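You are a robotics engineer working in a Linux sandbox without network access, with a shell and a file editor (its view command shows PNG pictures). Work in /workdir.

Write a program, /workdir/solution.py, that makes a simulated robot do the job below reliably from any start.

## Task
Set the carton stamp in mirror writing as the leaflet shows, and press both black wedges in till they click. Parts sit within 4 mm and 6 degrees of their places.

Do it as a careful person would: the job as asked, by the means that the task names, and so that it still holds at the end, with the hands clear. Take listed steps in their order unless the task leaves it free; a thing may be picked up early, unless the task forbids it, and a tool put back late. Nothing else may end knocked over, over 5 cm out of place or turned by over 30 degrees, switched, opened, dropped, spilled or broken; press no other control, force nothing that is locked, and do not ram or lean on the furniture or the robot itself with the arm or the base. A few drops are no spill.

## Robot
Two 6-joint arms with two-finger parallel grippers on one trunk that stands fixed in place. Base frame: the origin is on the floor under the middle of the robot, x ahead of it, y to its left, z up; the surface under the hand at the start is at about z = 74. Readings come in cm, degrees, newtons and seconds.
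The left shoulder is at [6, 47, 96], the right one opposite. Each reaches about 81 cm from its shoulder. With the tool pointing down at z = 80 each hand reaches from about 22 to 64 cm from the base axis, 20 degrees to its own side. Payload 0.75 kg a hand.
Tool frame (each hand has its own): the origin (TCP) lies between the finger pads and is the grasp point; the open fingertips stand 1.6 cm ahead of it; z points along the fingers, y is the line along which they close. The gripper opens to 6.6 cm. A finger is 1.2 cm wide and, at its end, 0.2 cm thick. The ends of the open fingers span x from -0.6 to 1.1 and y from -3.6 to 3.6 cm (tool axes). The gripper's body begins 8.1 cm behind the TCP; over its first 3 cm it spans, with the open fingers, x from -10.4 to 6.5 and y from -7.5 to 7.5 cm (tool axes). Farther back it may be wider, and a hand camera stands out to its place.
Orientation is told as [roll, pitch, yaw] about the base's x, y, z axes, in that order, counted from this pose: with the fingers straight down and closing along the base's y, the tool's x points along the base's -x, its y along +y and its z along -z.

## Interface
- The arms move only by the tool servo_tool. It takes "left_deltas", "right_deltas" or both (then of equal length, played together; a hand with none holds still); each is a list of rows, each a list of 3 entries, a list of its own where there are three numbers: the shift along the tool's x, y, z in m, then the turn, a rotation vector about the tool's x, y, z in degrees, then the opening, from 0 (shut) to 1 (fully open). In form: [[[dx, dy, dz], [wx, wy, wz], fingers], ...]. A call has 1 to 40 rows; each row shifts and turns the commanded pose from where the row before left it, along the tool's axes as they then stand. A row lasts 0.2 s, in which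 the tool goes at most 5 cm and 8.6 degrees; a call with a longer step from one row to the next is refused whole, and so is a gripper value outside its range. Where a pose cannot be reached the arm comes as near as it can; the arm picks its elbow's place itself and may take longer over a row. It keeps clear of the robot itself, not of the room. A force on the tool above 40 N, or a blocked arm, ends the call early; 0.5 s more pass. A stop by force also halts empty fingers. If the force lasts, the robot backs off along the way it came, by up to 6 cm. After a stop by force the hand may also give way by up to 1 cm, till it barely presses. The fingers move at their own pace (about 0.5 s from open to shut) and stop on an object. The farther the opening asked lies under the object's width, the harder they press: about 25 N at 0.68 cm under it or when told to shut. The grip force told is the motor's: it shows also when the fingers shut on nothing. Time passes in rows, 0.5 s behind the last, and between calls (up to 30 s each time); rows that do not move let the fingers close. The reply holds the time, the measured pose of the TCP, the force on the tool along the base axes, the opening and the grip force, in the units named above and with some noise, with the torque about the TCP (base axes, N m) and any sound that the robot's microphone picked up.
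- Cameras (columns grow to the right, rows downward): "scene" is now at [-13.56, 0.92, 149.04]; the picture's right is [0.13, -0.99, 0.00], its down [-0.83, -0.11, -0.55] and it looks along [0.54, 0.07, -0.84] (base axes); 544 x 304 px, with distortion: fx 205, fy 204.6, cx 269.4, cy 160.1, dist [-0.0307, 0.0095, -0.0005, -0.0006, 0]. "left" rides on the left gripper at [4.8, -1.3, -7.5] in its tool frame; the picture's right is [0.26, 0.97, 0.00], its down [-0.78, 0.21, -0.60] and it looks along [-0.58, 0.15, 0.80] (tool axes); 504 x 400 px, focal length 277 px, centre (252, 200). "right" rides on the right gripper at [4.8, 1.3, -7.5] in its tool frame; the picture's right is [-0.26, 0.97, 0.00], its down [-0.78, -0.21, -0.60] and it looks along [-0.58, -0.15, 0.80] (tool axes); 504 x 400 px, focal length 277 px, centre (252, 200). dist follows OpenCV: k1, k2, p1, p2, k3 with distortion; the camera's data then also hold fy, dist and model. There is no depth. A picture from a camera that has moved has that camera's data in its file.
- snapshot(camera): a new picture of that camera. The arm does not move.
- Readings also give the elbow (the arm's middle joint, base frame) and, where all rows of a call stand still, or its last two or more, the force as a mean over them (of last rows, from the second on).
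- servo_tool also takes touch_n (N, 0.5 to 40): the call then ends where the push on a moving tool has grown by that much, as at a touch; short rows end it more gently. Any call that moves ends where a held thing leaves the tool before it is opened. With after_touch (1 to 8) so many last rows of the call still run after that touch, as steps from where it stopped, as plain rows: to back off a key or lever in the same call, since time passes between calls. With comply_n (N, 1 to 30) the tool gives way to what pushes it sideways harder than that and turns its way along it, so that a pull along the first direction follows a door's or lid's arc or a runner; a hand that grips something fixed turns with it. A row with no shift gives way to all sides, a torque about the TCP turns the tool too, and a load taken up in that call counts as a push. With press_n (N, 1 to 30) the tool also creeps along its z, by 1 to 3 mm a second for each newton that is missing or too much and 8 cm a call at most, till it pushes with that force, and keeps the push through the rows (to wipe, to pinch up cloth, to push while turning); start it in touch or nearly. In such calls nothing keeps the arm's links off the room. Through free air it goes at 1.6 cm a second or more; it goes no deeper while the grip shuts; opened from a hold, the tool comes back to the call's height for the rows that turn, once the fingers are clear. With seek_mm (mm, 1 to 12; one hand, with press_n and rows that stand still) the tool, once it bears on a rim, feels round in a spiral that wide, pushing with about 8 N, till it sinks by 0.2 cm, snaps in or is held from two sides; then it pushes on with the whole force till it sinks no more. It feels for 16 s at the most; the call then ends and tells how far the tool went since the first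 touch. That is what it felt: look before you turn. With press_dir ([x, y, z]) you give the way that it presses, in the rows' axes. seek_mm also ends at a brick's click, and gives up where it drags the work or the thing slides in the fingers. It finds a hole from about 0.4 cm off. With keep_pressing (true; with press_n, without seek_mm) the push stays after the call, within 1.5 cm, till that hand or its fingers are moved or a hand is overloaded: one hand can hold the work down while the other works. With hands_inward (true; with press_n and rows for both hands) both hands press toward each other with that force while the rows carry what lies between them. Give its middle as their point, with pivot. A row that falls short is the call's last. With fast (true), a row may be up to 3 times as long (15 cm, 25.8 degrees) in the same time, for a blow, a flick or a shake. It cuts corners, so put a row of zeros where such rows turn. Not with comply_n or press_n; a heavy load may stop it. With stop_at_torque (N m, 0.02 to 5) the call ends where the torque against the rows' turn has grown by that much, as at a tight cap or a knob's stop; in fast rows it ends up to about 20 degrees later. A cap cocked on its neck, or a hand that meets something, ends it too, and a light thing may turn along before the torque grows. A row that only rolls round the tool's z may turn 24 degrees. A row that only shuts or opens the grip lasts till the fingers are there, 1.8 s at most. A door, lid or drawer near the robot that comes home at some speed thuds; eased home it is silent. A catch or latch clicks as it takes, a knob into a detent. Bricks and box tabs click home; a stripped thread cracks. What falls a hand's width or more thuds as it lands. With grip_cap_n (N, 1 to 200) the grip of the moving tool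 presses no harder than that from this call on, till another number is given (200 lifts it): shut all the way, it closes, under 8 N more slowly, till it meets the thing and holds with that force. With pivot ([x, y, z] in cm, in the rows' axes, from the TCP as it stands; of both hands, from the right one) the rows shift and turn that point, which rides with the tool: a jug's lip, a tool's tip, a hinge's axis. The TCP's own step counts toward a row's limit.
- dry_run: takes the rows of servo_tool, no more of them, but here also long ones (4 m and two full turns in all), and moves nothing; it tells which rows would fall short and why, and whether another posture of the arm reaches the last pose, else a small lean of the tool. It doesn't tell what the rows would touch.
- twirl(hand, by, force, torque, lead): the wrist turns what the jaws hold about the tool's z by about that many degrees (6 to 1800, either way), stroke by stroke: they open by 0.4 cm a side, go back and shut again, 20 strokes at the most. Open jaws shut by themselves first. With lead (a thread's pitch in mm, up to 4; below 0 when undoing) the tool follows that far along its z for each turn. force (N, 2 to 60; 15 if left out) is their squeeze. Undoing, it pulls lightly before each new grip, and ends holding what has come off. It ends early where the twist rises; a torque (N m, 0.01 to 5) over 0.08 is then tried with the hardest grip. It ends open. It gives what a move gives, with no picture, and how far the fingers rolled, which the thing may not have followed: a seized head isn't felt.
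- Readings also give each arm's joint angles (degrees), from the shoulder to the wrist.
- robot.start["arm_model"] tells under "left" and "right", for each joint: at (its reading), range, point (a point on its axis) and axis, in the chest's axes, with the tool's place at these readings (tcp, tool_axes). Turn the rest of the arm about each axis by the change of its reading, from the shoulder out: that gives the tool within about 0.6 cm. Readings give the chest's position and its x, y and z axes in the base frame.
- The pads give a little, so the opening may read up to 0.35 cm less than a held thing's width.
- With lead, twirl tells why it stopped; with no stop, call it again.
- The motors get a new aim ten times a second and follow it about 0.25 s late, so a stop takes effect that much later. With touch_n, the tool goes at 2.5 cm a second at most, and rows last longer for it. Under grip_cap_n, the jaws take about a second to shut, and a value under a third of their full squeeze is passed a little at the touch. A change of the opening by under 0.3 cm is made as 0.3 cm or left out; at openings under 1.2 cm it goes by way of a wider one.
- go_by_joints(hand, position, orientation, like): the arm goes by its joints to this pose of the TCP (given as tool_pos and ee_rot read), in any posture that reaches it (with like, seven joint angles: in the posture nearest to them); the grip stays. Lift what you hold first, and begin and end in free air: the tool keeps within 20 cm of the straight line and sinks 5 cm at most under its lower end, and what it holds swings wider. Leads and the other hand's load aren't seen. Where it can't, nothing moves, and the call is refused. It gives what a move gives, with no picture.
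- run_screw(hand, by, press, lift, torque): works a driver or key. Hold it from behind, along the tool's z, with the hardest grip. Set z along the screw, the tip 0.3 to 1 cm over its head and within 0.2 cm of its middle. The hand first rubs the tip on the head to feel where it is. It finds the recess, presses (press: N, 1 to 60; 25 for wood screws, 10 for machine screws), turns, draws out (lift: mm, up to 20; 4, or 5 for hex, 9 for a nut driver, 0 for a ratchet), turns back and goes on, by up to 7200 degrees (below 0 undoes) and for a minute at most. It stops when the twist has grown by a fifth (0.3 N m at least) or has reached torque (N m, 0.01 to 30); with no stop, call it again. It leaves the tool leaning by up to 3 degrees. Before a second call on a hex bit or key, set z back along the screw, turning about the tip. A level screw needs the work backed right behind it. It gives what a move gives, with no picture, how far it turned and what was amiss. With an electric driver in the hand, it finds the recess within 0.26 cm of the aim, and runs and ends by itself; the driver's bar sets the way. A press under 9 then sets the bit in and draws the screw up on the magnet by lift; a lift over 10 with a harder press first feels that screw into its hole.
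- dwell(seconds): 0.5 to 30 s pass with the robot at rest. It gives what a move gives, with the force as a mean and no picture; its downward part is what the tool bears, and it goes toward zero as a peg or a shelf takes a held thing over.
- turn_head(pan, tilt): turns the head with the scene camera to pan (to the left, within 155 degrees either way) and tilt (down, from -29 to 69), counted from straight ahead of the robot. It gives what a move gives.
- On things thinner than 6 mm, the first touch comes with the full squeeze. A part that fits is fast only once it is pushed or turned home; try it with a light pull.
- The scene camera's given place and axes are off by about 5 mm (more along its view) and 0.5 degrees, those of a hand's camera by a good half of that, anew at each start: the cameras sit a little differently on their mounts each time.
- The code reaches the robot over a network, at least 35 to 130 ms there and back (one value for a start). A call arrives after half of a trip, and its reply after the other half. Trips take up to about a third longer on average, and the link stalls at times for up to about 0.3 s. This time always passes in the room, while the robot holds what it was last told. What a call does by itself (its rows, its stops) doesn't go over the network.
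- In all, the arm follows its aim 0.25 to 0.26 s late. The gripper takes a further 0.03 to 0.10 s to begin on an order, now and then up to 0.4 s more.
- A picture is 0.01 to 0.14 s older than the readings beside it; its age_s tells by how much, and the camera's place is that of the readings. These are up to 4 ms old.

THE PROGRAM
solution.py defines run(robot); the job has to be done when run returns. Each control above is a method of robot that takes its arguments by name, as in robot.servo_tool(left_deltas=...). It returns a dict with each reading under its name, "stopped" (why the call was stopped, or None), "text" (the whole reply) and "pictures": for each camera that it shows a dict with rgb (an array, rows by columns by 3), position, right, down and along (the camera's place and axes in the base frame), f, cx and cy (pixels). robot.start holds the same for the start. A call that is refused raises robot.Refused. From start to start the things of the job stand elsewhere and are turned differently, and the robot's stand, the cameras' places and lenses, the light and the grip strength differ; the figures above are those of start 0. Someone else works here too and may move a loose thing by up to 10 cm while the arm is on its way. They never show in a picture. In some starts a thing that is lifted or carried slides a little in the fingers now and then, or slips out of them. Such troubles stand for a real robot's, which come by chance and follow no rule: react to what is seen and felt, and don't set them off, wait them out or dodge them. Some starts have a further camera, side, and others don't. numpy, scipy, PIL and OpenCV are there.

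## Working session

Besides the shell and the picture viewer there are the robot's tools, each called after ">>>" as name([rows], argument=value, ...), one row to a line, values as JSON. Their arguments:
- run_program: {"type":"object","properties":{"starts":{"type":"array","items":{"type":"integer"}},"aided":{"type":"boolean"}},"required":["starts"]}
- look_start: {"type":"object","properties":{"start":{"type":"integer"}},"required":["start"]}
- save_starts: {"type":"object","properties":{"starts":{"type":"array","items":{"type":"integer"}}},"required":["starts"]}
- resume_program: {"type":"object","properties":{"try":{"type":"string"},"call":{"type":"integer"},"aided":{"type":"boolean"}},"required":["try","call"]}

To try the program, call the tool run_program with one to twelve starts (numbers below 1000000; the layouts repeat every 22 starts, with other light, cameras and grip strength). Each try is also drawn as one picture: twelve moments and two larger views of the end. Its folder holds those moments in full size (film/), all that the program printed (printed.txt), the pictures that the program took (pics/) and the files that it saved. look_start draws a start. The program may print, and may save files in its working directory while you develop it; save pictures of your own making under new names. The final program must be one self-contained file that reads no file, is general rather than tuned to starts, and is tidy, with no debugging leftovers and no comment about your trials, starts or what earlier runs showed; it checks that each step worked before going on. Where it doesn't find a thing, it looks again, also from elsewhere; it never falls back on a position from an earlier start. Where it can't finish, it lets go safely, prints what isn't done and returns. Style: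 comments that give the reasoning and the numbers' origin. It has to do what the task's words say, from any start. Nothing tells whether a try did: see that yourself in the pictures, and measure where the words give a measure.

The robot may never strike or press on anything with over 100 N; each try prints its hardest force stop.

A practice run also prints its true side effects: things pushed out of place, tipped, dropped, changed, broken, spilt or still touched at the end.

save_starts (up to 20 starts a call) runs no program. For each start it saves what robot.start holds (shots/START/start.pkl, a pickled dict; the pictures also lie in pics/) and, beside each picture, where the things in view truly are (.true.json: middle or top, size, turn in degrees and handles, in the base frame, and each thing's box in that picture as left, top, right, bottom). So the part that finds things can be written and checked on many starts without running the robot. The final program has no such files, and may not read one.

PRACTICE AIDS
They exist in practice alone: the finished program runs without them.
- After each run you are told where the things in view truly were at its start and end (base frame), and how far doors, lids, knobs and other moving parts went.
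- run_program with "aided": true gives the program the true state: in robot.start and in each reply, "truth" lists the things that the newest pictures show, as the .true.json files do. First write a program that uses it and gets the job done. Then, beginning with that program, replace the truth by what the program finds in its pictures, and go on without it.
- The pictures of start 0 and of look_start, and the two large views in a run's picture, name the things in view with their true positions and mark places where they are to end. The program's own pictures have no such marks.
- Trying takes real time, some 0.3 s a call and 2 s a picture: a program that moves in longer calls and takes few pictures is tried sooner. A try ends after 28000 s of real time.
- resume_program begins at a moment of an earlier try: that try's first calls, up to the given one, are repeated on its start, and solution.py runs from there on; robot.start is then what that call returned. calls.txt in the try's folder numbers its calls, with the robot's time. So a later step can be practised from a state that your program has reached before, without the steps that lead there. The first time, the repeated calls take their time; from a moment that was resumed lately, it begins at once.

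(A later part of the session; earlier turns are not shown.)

```bash
cd /workdir && cat src/a_geom.py src/b_things.py src/c_view.py
```

```text
"""Sets the carton stamp in mirror writing and presses both wedges in.

The steps follow the leaflet: the far row, its wedge, the near row, its wedge. All things are
found in the hand cameras' pictures by fitting their known shapes, and the same fits correct the
arms' readings. A part that the left hand cannot put straight into the chase is first set down on
the table, turned, and taken anew.
"""
import itertools

import cv2
import numpy as np
from scipy.spatial import ConvexHull
from scipy.spatial.transform import Rotation

# ---------------------------------------------------------------------------------------------
# Geometry. Lengths are in cm, angles in degrees. A pose is a 4 x 4 matrix, and the helpers
# also take stacks of them, so that thousands of candidate poses can be tested at once.
# ---------------------------------------------------------------------------------------------
X, Y, Z = 0, 1, 2


def shift(x, y, z):
    x, y, z = np.broadcast_arrays(x, y, z)
    pose = np.tile(np.eye(4), x.shape + (1, 1))
    pose[..., :3, 3] = np.stack([x, y, z], -1)
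    return pose


def turn(axis, degrees):
    angle = np.radians(degrees)
    i, j = (axis + 1) % 3, (axis + 2) % 3
    pose = np.tile(np.eye(4), np.shape(angle) + (1, 1))
    pose[..., i, i] = pose[..., j, j] = np.cos(angle)
    pose[..., j, i] = np.sin(angle)
    pose[..., i, j] = -np.sin(angle)
    return pose


def inverse(pose):
    back = np.zeros_like(pose)
    back[..., :3, :3] = np.swapaxes(pose[..., :3, :3], -1, -2)
    back[..., :3, 3:] = -back[..., :3, :3] @ pose[..., :3, 3:]
    back[..., 3, 3] = 1
    return back


def carry(pose, points):
    """Points (n, 3) given in the frame of a pose, in the frame that the pose is given in."""
    return points @ np.swapaxes(pose[..., :3, :3], -1, -2) + pose[..., None, :3, 3]


def nudge(six):
    """The pose made of a shift and a rotation vector."""
    pose = shift(*six[:3])
    pose[:3, :3] = Rotation.from_rotvec(six[3:], degrees=True).as_matrix()
    return pose


def between(start, end):
    """The shift and rotation vector, in the axes of start, that lead from start to end."""
    step = inverse(start) @ end
    return np.r_[step[:3, 3], Rotation.from_matrix(step[:3, :3]).as_rotvec(degrees=True)]


def heading(pose, axis=X):
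    return np.degrees(np.arctan2(pose[..., Y, axis], pose[..., X, axis]))


def grid(*ranges):
    """Every combination of the values, as one flat array for each range."""
    return [values.ravel() for values in np.meshgrid(*ranges, indexing="ij")]


# ---------------------------------------------------------------------------------------------
# Kinematics. Link lengths and joint ranges are those of robot.start["arm_model"].
# ---------------------------------------------------------------------------------------------
SIDE = {"left": -1, "right": 1}
UPPER_ARM, FOREARM, HAND = 30.594, 30.0, 19.974
ELBOW_KINK = 11.31  # the elbow sits this far ahead of the upper arm's zero direction
FINGERS_DOWN = np.diag([-1.0, 1, -1, 1])  # the tool's axes at roll = pitch = yaw = 0


def shoulder(hand):
    return np.array([6.0, -47.0 * SIDE[hand], 96.0])


def bearing(hand, place):
    """The azimuth under which a place lies from a shoulder."""
    away = place - shoulder(hand)
    return np.degrees(np.arctan2(away[..., Y], away[..., X]))


def nearer_hand(place):
    return "left" if place[Y] > 0 else "right"


def forward(hand, joints):
    """Tool pose for the six joint angles."""
    q, side = np.moveaxis(np.asarray(joints, float), -1, 0), SIDE[hand]
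    return (shift(*shoulder(hand)) @ turn(Z, side * q[0]) @ turn(Y, q[1] + ELBOW_KINK)
            @ shift(0, 0, UPPER_ARM) @ turn(Y, q[2] - ELBOW_KINK) @ shift(0, 0, FOREARM)
            @ turn(Z, side * q[3]) @ turn(Y, q[4]) @ turn(Z, side * q[5]) @ shift(0, 0, HAND))


def backward(hand, tool):
    """Joint angles for a tool pose, elbow up and wrist bent forward; NaN if it is too far."""
    side = SIDE[hand]
    wrist = tool[..., :3, 3] - HAND * tool[..., :3, Z] - shoulder(hand)
    span, full = np.linalg.norm(wrist, axis=-1), UPPER_ARM + FOREARM - 1e-3
    span = np.where(span < full + 0.2, np.minimum(span, full), span)  # a reading may overshoot
    with np.errstate(invalid="ignore"):
        bend = np.arccos((span**2 - UPPER_ARM**2 - FOREARM**2) / (2 * UPPER_ARM * FOREARM))
        rise = np.arccos((span**2 + UPPER_ARM**2 - FOREARM**2) / (2 * UPPER_ARM * span))
        waist, upper, bend = np.degrees([np.arctan2(wrist[..., Y], wrist[..., X]),
                                         np.arccos(wrist[..., Z] / span) - rise, bend])
        rest = inverse(turn(Z, waist) @ turn(Y, upper + bend)) @ tool
        roll, pitch, spin = np.degrees([np.arctan2(rest[..., Y, Z], rest[..., X, Z]),
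                                        np.arccos(np.clip(rest[..., Z, Z], -1, 1)),
                                        np.arctan2(rest[..., Z, Y], -rest[..., Z, X])])
    return np.stack([side * waist, upper - ELBOW_KINK, bend + ELBOW_KINK,
                     side * roll, pitch, side * spin], -1)


def tool_reading(reply, hand):
    roll, pitch, yaw = reply[hand + "_ee_rot"]
    return (shift(*reply[hand + "_tool_pos"]) @ turn(Z, yaw) @ turn(Y, pitch) @ turn(X, roll)
            @ FINGERS_DOWN)
# ---------------------------------------------------------------------------------------------
# The things of the job. Sizes are measured in close pictures. A thing's own frame lies in the
# middle of its box, with z up as it stands in the stamp; a block's y points to its letter's top.
# ---------------------------------------------------------------------------------------------
TABLE_TOP = 74.0
WORK_AREA = np.array([[20, -57], [80, 57]])  # the table top in front of the robot's platform
TABLE, WOOD, RED, GREY, BLACK, HIDDEN = range(6)  # what a pixel shows
RELIEF = 0.3  # a letter stands this high on its block
GLYPH_CELL = 0.02  # a sign is rastered in 201 x 201 cells, which cover the block's 4 cm
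NEAR, FAR = 24, 48  # from these distances a letter's strokes show 6 px and 3 px wide

# The chase's x points away from the robot and its y to the left, away from the yellow bar.
CHASE_TOP, CHASE_FLOOR = 1.2, 0.1
ROW_X = (3.27, -3.27)  # middles of the far and the near channel
ROW_WIDTH, ROW_END = 4.1, 10.0

# The rows in the leaflet's order, each from the yellow bar to the left: seen from the robot it
# reads FRAGILE over an arrow, GLASS and a goblet, in mirror writing.
ORDER = (["F", "R", "A", "G", "I", "L", "E", "wedge"],
         ["arrow", "G", "L", "A", "S", "S", "goblet", "wedge"])


def in_channel(points, margin=0.0):
    """Whether points, given in the chase's frame, lie over one of its channels."""
    return ((np.abs(np.abs(points[..., X]) - ROW_X[0]) < ROW_WIDTH / 2 + margin)
            & (np.abs(points[..., Y]) < ROW_END + margin))


def bar(x0, x1, y0, y1):
    return np.array([(x0, y0), (x1, y0), (x1, y1), (x0, y1)])


def arc(x, y, rx, ry, start, end):
    """A curved stroke, 0.5 wide like all strokes, along an ellipse."""
    angle = np.radians(np.linspace(start, end, 40))
    outer, inner = (np.c_[x + (rx + d) * np.cos(angle), y + (ry + d) * np.sin(angle)]
                    for d in (0.25, -0.25))
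    return np.vstack([outer, inner[::-1]])


# Each block's width, and its mirrored sign as polygons on its top.
BLOCKS = {
    "F": (2.4, [bar(0.45, 0.95, -1.55, 1.55), bar(-0.95, 0.95, 1.05, 1.55),
                bar(-0.57, 0.5, -0.25, 0.25)]),
    "R": (2.8, [bar(0.65, 1.15, -1.55, 1.55), bar(-0.15, 0.7, 1.05, 1.55),
                bar(-0.15, 0.7, -0.25, 0.25), arc(-0.15, 0.65, 0.68, 0.65, 90, 270),
                [(-0.45, -0.2), (0.1, -0.2), (-0.6, -1.55), (-1.15, -1.55)]]),
    "A": (3.2, [[(-1.35, -1.55), (-0.35, 1.55), (0, 1.55), (0, 0.85), (-0.8, -1.55)],
                [(1.35, -1.55), (0.35, 1.55), (0, 1.55), (0, 0.85), (0.8, -1.55)],
                bar(-0.7, 0.7, -0.9, -0.4)]),
    "G": (3.0, [arc(0, 0, 1.0, 1.3, 130, -180), bar(-1.25, 0, -0.35, 0.15)]),
    "I": (1.4, [bar(-0.25, 0.25, -1.55, 1.55)]),
    "L": (2.2, [bar(0.35, 0.85, -1.55, 1.55), bar(-0.85, 0.85, -1.55, -1.05)]),
    "E": (2.6, [bar(0.55, 1.05, -1.55, 1.55), bar(-1.05, 1.05, 1.05, 1.55),
                bar(-0.63, 0.6, -0.25, 0.25), bar(-1.05, 1.05, -1.55, -1.05)]),
    "S": (2.7, [arc(0, 0.65, 0.85, 0.65, 150, -90), arc(0, -0.65, 0.85, 0.65, 330, 90)]),
    "arrow": (1.8, [[(0, 1.55), (0.68, 0.3), (-0.68, 0.3)], bar(-0.25, 0.25, -0.95, 0.35),
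                    bar(-0.65, 0.65, -1.55, -1.15)]),
    "goblet": (2.0, [[(-0.75, 1.55), (-0.75, 0.65), (-0.65, 0.25), (-0.4, -0.05), (0, -0.2),
                      (0.4, -0.05), (0.65, 0.25), (0.75, 0.65), (0.75, 1.55)],
                     bar(-0.14, 0.14, -1.3, 0), bar(-0.55, 0.55, -1.55, -1.2)]),
}
EITHER_WAY_ROUND = ("I", "S", "wedge")  # these look the same after a half turn


def box(low, high):
    return np.array(list(itertools.product(*zip(low, high))), float)


def along_edge(start, end, spacing):
    """Points on an edge, clear of its corners, and its direction at each of them."""
    length = np.linalg.norm(end - start)
    share = np.linspace(0.12, length - 0.12, max(2, round(length / spacing)))[:, None] / length
    return start + share * (end - start), np.tile((end - start) / length, (len(share), 1))


def stack(rows):
    """Joins a list of tuples of arrays into one array for each place in the tuples."""
    return [np.concatenate(column) for column in zip(*rows)]


class Shape:
    """A convex body of one colour, with or without a red sign on its top."""

    def __init__(self, corners, colour, sign=(), spacing=0.25):
        self.corners, self.colour = corners, colour
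        self.size = 2 * np.abs(corners).max(0)
        self.top = corners[:, Z].max()
        planes = np.unique(ConvexHull(corners).equations.round(6) + 0.0, axis=0)
        self.normals, self.offsets = planes[:, :3], -planes[:, 3]
        on_face = np.abs(corners @ self.normals.T - self.offsets) < 1e-3
        edges = []
        for a, b in itertools.combinations(range(len(corners)), 2):
            faces = np.flatnonzero(on_face[a] & on_face[b])
            if len(faces) == 2:
                points, tangents = along_edge(corners[a], corners[b], spacing)
                edges.append((points, tangents, np.tile(self.normals[faces], (len(points), 1, 1))))
        self.edges = stack(edges)
        self.glyph = None
        if sign:
            self.draw(sign)

    def draw(self, sign):
        """Rasters the sign and samples its outline, leaving out the corners."""
        self.glyph = np.zeros((201, 201), np.uint8)
        for polygon in sign:
            cells = np.round((np.array(polygon) / GLYPH_CELL + 100) * 16).astype(np.int32)
            cv2.fillPoly(self.glyph, [cells], 1, shift=4)
        marks = []
        for line in cv2.findContours(self.glyph, cv2.RETR_LIST, cv2.CHAIN_APPROX_NONE)[0]:
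            line = (line[:, 0] - 100) * GLYPH_CELL
            ahead, behind = np.roll(line, -6, 0), np.roll(line, 6, 0)
            keep = np.flatnonzero(np.linalg.norm(ahead + behind - 2 * line, axis=1) < 0.055)[::8]
            tangents = np.c_[ahead - behind, np.zeros(len(line))][keep]
            marks.append((np.c_[line[keep], np.full(len(keep), self.top)],
                          tangents / np.linalg.norm(tangents, axis=1, keepdims=True)))
        points, tangents = stack(marks)
        outward = np.cross(tangents, [0, 0, 1])
        outward[self.inked(points + 0.06 * outward)] *= -1
        self.marks = points, tangents, outward

    def inked(self, points):
        cells = np.clip(points[..., :2] / GLYPH_CELL + 100.5, 0, 200).astype(int)
        return self.glyph[cells[..., Y], cells[..., X]] > 0

    def cast(self, poses, eye, rays):
        """For each pose and ray: how far the ray runs to the body (or inf), and what it meets."""
        origin = np.einsum("hji,hj->hi", poses[:, :3, :3], eye - poses[:, :3, 3])
        rays = (rays @ poses[:, :3, :3]).astype(np.float32)
        near, far = np.zeros(rays.shape[:2], np.float32), np.full(rays.shape[:2], 1e4, np.float32)
        with np.errstate(divide="ignore", invalid="ignore"):
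            for normal, offset in zip(self.normals.astype(np.float32), self.offsets):
                slope = rays @ normal
                reach = (offset - origin @ normal).astype(np.float32)[:, None] / slope
                near = np.where(slope < 0, np.maximum(near, reach), near)
                far = np.where(slope > 0, np.minimum(far, reach), far)
        depth = np.where(near < far, near, np.inf)
        colour = np.full(depth.shape, self.colour)
        if self.glyph is not None:
            # A ray is tried at the sign's foot and face and, for a view from the side, midway.
            origin, across = origin.astype(np.float32)[:, None], rays[..., :2]
            foot, face = ((self.top + height - origin[..., Z]) / (rays[..., Z] + 1e-9)
                          for height in (0.04, RELIEF))
            midway = -np.sum(origin[..., :2] * across, -1) / (np.sum(across**2, -1) + 1e-9)
            for reach in (foot, face, midway.clip(np.minimum(foot, face), np.maximum(foot, face))):
                red = ((reach > 0) & (reach < depth)
                       & self.inked(origin[..., :2] + reach[..., None] * across))
                depth, colour = np.where(red, reach, depth), np.where(red, RED, colour)
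        return depth, colour

    def outline(self, eye):
        """The edges that show from eye: points, tangents, and directions away from the thing."""
        points, tangents, faces = self.edges
        facing = np.einsum("nfi,ni->nf", faces, eye - points) > 0
        rim = facing[:, 0] != facing[:, 1]
        lines = [(points[rim], tangents[rim], faces[rim].sum(1))]
        if self.glyph is not None and eye[Z] > self.top + 1:
            # The sign's walls are red too: where one faces the eye, the red ends at its foot.
            points, tangents, outward = self.marks
            averted = np.sum(outward * (eye - points), 1, keepdims=True) < 0
            lines.append((points + averted * [0, 0, RELIEF], tangents, outward))
        return stack(lines)


SHAPES = {kind: Shape(box((-width / 2, -2, -1.25), (width / 2, 2, 1.25 - RELIEF)), WOOD, sign)
          for kind, (width, sign) in BLOCKS.items()}
# A wedge is 2.2 wide and 3.2 high; two chamfers narrow its foot to 1.5.
SHAPES["wedge"] = Shape(np.vstack([box((-1.1, -2, -0.75), (1.1, 2, 1.6)),
                                   box((-0.75, -2, -1.6), (0.75, 2, -1.6))[::2]]), BLACK)
SHAPES["chase"] = Shape(box((-6.9, -11.6, -CHASE_TOP), (6.9, 11.6, CHASE_TOP)), GREY, spacing=0.4)


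def chase_marks():
    """Edges of the yellow bar and of the brass pads on which the wedges come to sit."""
    lines = []
    for corners, height in [(bar(-5.53, 5.53, -11.58, -10.41), CHASE_TOP),
                            (bar(1.9, 4.72, 8.16, 9.59), CHASE_FLOOR),
                            (bar(-4.72, -1.9, 8.16, 9.59), CHASE_FLOOR)]:
        corners = np.c_[corners, np.full(4, height)]
< truncated lines 307-381 >
...""
    lines = []
    for side in (-1, 1):
        front, back = np.array([0.82, gap / 2, 1.6]), np.array([-0.13, gap / 2, 1.6])
        flank = front + [0, 0.32, 0]
        for start, end, outward in [(flank, flank + [0.53, 1.0, -2.5], (1, 1, 1)),
                                    (front, back, (0, -1, 1)),
                                    (back, back + [-1.22, 0.35, -3.5], (-1, -1, 0))]:
            points, tangents = along_edge(start, end, 0.2)
            lines.append([rows * [1, side, 1] for rows in
                          (points, tangents, np.tile(outward, (len(points), 1)))])
    return stack(lines)


def chroma(rgb):
    """Log ratios red/green and green/blue, which do not change with light and shadow."""
    smooth = cv2.GaussianBlur(rgb.astype(np.float32), (0, 0), 0.8) + 4
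    return (np.log(smooth[..., 0] / smooth[..., 1]), np.log(smooth[..., 1] / smooth[..., 2]),
            smooth.mean(2))


def table_colour(rgb):
    """Chroma and brightness of the table, the least red thing in sight: a white balance."""
    channels = chroma(rgb)
    teal = channels[0] < np.percentile(channels[0], 15) + 0.12
    return [float(np.median(channel[teal])) for channel in channels]


def camera_pose(picture):
    axes = np.c_[picture["right"], picture["down"], picture["along"]]
    pose = shift(*picture["position"])
    pose[:3, :3] = Rotation.from_matrix(axes).as_matrix()
    return pose


def sample(image, pixels):
    pixels = pixels.astype(np.float32)
    return cv2.remap(image, pixels[..., 0], pixels[..., 1], cv2.INTER_LINEAR,
                     borderMode=cv2.BORDER_REPLICATE)


class View:
    """One picture, with the pose of its camera and a colour class for each pixel."""

    def __init__(self, picture, camera, table):
        self.rgb, self.camera = picture["rgb"].astype(np.float32), camera
        self.focal = picture["f"]
        self.centre = np.array([picture["cx"], picture["cy"]]) - 0.5
        warm, yellow, bright = chroma(picture["rgb"])
        warm, yellow = warm - table[0], yellow - table[1]
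        teal = warm < 0.2
        level = np.median(bright[teal]) if teal.mean() > 0.05 else table[2]
        # Shade is lit by the teal table, and looks the cooler the deeper it is.
        light = np.log(bright / level)
        evened = warm - 0.12 * light + 0.5 * np.clip(-1 - light, 0, None)
        # Against the table, (warm, yellow) is about (0.4, 0.1) for grey and black, (0.57, 0.33)
        # for wood, (1.4, 0.3) for red and (0.6, 1) for brass; the limits lie halfway between.
        wood = (yellow > np.where(bright > level, 0.13, 0.24)) & (bright > level / 3)
        self.colours = np.select([evened < 0.21, yellow > 0.62, warm > 0.95, wood],
                                 [TABLE, GREY, RED, WOOD], BLACK).astype(np.uint8)
        self.blackness = warm + 0.5 * yellow - 0.1 * light
        # Each kind of edge is looked for in a feature that falls across it, from inside out.
        self.features = {"warm": evened, "yellow": 0.5 * yellow, "dark": -0.4 * light,
                         "black": evened * np.isin(self.colours, (TABLE, BLACK))}

    def tell_chase(self, chase):
        """Parts the chase's grey from black, which is darker and, in any light, less blue."""
        over = np.zeros(self.colours.shape, np.uint8)
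        self.fill(over, carry(chase.pose, chase.shape.corners), 1, 4)
        over = (over > 0) & (self.colours == BLACK)
        if over.any():
            # By this measure a wedge lies 0.15 above the chase, and a shadow on it 0.06.
            black = cv2.GaussianBlur(self.blackness, (0, 0), 1)
            grey = over & (black < np.percentile(black[over], 35) + 0.105)
            self.colours[grey], self.features["black"][grey] = GREY, 0

    @property
    def eye(self):
        return self.camera[:3, 3]

    def pixels(self, points):
        local = (points - self.eye) @ self.camera[:3, :3]
        return local[..., :2] / np.maximum(local[..., 2:], 0.3) * self.focal + self.centre

    def rays(self, pixels):
        local = np.c_[(pixels - self.centre) / self.focal, np.ones(len(pixels))]
        return local @ self.camera[:3, :3].T

    def on_level(self, pixels, height):
        rays = self.rays(pixels)
        return self.eye + rays * (height - self.eye[Z]) / np.minimum(rays[:, Z:], -1e-3)

    def fill(self, image, points, value, margin):
        hull = cv2.convexHull(self.pixels(points).round().astype(np.int32))
        cv2.fillConvexPoly(image, hull, value)
        cv2.polylines(image, [hull], True, value, 2 * margin + 1)

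    def colour_at(self, pixels):
        column, row = np.moveaxis(pixels.round().astype(int), -1, 0)
        rows, columns = self.colours.shape
        inside = (row >= 0) & (row < rows) & (column >= 0) & (column < columns)
        return np.where(inside, self.colours[row * inside, column * inside], HIDDEN)

    def scene(self, things, pixels):
        """Depth and colour that these things, on the bare table, would give at the pixels."""
        rays = self.rays(pixels)
        depth, colour = np.full(len(rays), np.inf), np.full(len(rays), TABLE)
        for thing in things:
            corners = self.pixels(carry(thing.pose, thing.shape.corners))
            if np.any(corners.min(0) > pixels.max(0)) or np.any(corners.max(0) < pixels.min(0)):
                continue
            near, shown = (rows[0] for rows in thing.shape.cast(thing.pose[None], self.eye, rays))
            if thing.kind == "chase":
                near = self.into_channels(thing, rays, near)
            colour, depth = np.where(near < depth, shown, colour), np.minimum(near, depth)
        return depth, colour

    def into_channels(self, chase, rays, depth):
        """Rays that meet the chase's box over a channel run on to its floor."""
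        met = carry(inverse(chase.pose), self.eye + np.minimum(depth, 1e3)[:, None] * rays)
        return depth + in_channel(met) * (CHASE_TOP - CHASE_FLOOR) / np.abs(rays[:, Z])

    def edges(self, points, tangents, outward, feature, reach):
        """Looks across each expected edge, up to reach pixels, for a fall of the feature.

        Returns which were found, where, and the edges' outward normals in the picture.
        """
        expected = self.pixels(points)
        normals = (self.pixels(points + 0.01 * tangents) - expected)[:, ::-1] * [1, -1]
        normals /= np.linalg.norm(normals, axis=1, keepdims=True) + 1e-9
        normals *= np.sign(np.sum((self.pixels(points + 0.01 * outward) - expected) * normals, 1,
                                  keepdims=True))

        def across(image, offsets):
            return sample(image, expected[:, None] + normals[:, None] * offsets[..., None])

        # An edge is blurred over 3 px. Nearer falls are preferred, and 0.1 is well over the grain.
        offsets = np.arange(-reach - 1.5, reach + 1.6, 0.5)
        profile = across(self.features[feature], offsets[None])
        fall, offsets = profile[:, :-6] - profile[:, 6:], offsets[3:-3]
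        best = np.argmax(fall * (1 - 0.4 * (offsets / reach)**2), 1)
        offset, found = offsets[best], fall[np.arange(len(best)), best] > 0.1
        for _ in range(2):
            # The edge lies where the colours on its two sides are mixed half and half.
            colours = across(self.rgb, offset[:, None] + np.arange(-2.5, 2.6, 0.5))
            inner, outer = colours[:, :2].mean(1)[:, None], colours[:, -2:].mean(1)[:, None]
            share = (np.sum((colours - outer) * (inner - outer), 2)
                     / (np.sum((inner - outer)**2, 2) + 1e-6))
            offset = offset + 3.5 * (np.clip(share[:, 2:-2], -0.1, 1.1).mean(1) - 0.5)
        seen = expected + normals * offset[:, None]
        for side in (-3, 3):
            found &= self.colour_at(seen + side * normals) != HIDDEN
        return found, seen, normals

    def slopes(self, points, normals):
        """How far each point moves along its normal in the picture for 1 cm along x, y and z."""
        local = (points - self.eye) @ self.camera[:3, :3]
        inward = np.sum(normals * local[:, :2], 1) / local[:, Z]
        return (np.c_[normals, -inward] * self.focal / local[:, Z:]) @ self.camera[:3, :3].T


def displaced(pose, six, axes):
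    """The pose shifted along and turned about the given axes, which run through its middle."""
    six = np.atleast_2d(six)
    moved = np.broadcast_to(pose, (len(six), 4, 4)).copy()
    spin = Rotation.from_rotvec(six[:, 3:] @ axes.T, degrees=True).as_matrix()
    moved[:, :3, :3] = spin @ moved[:, :3, :3]
    moved[:, :3, 3] += six[:, :3] @ axes.T
    return moved


class Patch:
    """Some hundred pixels round a place, against which poses of one thing are scored."""

    def __init__(self, view, points, others, count=700):
        corners = view.pixels(points)
        low, high = corners.min(0).clip(-150, 650), corners.max(0).clip(-150, 650)
        stride = max(1.0, np.sqrt(np.prod(high - low) / count))
        self.random = np.random.default_rng(0)
        pixels = np.stack(grid(*(np.arange(a, b + stride, stride) for a, b in zip(low, high))), 1)
        self.pixels = (pixels + self.random.uniform(-0.5, 0.5, pixels.shape) * stride).round()
        self.eye, self.rays = view.eye, view.rays(self.pixels)
        self.seen = view.colour_at(self.pixels)
        self.depth, expected = view.scene(others, self.pixels)
        # Beyond the table there may be any colour, so none that is seen there proves a thing.
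        known = np.isfinite(self.depth) | in_area(view.on_level(self.pixels, TABLE_TOP))
        self.explained = np.where(known | (self.seen == TABLE), AGREEMENT[expected, self.seen], 1)

    def render(self, shape, poses):
        depth, colour = shape.cast(poses, self.eye, self.rays)
        return np.isfinite(depth), (depth < self.depth) & (self.seen != HIDDEN), colour

    def gain(self, shape, poses):
        """How many more pixels are explained with the thing at each pose than without it."""
        _, shown, colour = self.render(shape, poses)
        return np.sum(shown * (AGREEMENT[colour, self.seen] - self.explained), 1)

    def judge(self, shape, pose):
        """The share of the thing that is in sight, and how well it matches there (0 to 1)."""
        covered, shown, colour = (rows[0] for rows in self.render(shape, pose[None]))
        agrees = AGREEMENT[colour, self.seen] >= np.clip(self.explained, 0.5, 1)
        match = np.sum(shown & agrees) / max(1, shown.sum())
        # A sign that is in sight has to overlap the red too; blur costs a true one about 0.25.
        red, seen_red = shown & (colour == RED), shown & (self.seen == RED)
        if np.sum(red | seen_red) > 0.08 * shown.sum():
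            match = min(match, 0.25 + np.sum(red & seen_red) / np.sum(red | seen_red))
        return shown.sum() / max(1, covered.sum()), match

    def search(self, shape, poses, slack, axes=np.eye(3), rounds=4, rest=lambda poses: poses):
        """Climbs from the best of the poses by random steps that start at slack and shrink."""
        gains = self.gain(shape, poses)
        for scale in np.geomspace(1, 0.15, rounds):
            best = np.argsort(-gains, kind="stable")[:3]
            steps = self.random.normal(size=(16 * len(best), 6)) * slack * scale
            tries = rest(displaced(np.repeat(poses[best], 16, 0), steps, axes))
            poses = np.concatenate([poses[best], tries])
            gains = np.r_[gains[best], self.gain(shape, tries)]
        return poses[np.argmax(gains)], gains.max()


def measure(view, thing, others, reach):
    """A thing's edges in the view: model points, normals and the pixels where they were seen."""
    eye = carry(inverse(thing.pose), view.eye[None])[0]
    lines = [(*thing.shape.outline(eye), "black" if thing.kind == "wedge" else "warm")]
    if thing.kind == "chase":
        lines.append((*CHASE_MARKS, "yellow"))
    found = []
    for local, tangents, outward, feature in lines:
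        points, axes = carry(thing.pose, local), thing.pose[:3, :3]
        good, seen, normals = view.edges(points, tangents @ axes.T, outward @ axes.T, feature,
                                         reach)
        distance = (points - view.eye) @ view.camera[:3, Z]
        blockers = others + [thing] * (feature == "yellow")
        for side in (-2, 2):
            depth, _ = view.scene(blockers, view.pixels(points) + side * normals)
            good &= (distance > 2) & (depth > distance - 0.4)
        found.append((local[good], normals[good], seen[good]))
    return stack(found)


def twist_slopes(slopes, points, centre, axes):
    """Pixel movement for shifts along (cm) and turns about (degrees) axes through centre."""
    return np.c_[slopes @ axes, np.radians(np.cross(points - centre, slopes)) @ axes]


def misfit(view, thing, others):
    """Fits a resting thing to its edges; returns how far they still miss, on average in px^2."""
    anchor, change = thing.pose, np.zeros(6)
    prior = np.diag(1 / np.array([1, 1, 0.3, 1, 1, 10])**2)
    for reach in (6, 3, 3):
        local, normals, seen = measure(view, thing, others, reach)
        for _ in range(2):
            points = carry(thing.pose, local)
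            miss = np.sum((seen - view.pixels(points)) * normals, 1)
            rows = twist_slopes(view.slopes(points, normals), points, thing.place, np.eye(3))
            weight = 1 / (1 + (2 * miss / reach)**2)
            change += np.linalg.solve(prior + rows.T @ (weight[:, None] * rows),
                                      rows.T @ (weight * miss) - prior @ change)
            thing.pose = displaced(anchor, change, np.eye(3))[0]
    thing.pose = displaced(anchor, change * (ON_TABLE > 0), np.eye(3))[0]
    # Up to 15 % of the edges may go unfound; each further one counts as a miss by 2 px.
    expected = thing.shape.outline(carry(inverse(anchor), view.eye[None])[0])[0]
    lost = max(0, 0.85 * len(expected) - len(miss))
    return (np.minimum(miss**2, 4).sum() + 4 * lost + change @ prior @ change) / (len(miss) + lost)


def true_mount(picture, mount, gap, table):
    """The camera's pose on the hand, shifted till the fingers lie where the picture has them.

    Also returns the share of their edges that then fit within a pixel.
    """
    view, lines = View(picture, mount.copy(), table), finger_edges(gap)
    for reach in (20, 12, 6, 3, 3):
        good, seen, normals = view.edges(*lines, "dark", reach)
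        points, seen, normals = lines[0][good], seen[good], normals[good]
        for _ in range(4):
            miss = np.sum((view.pixels(points) - seen) * normals, 1)
            slopes, weight = view.slopes(points, normals), 1 / (1 + (6 * miss / reach)**2)
            stiffness = 10.0  # a mount is off by some 0.3 cm
            view.camera[:3, 3] += np.linalg.solve(
                slopes.T @ (weight[:, None] * slopes) + stiffness * np.eye(3),
                slopes.T @ (weight * miss) - stiffness * (view.eye - mount[:3, 3]))
    return view.camera, np.sum(np.abs(miss) < 1) / len(good)
```

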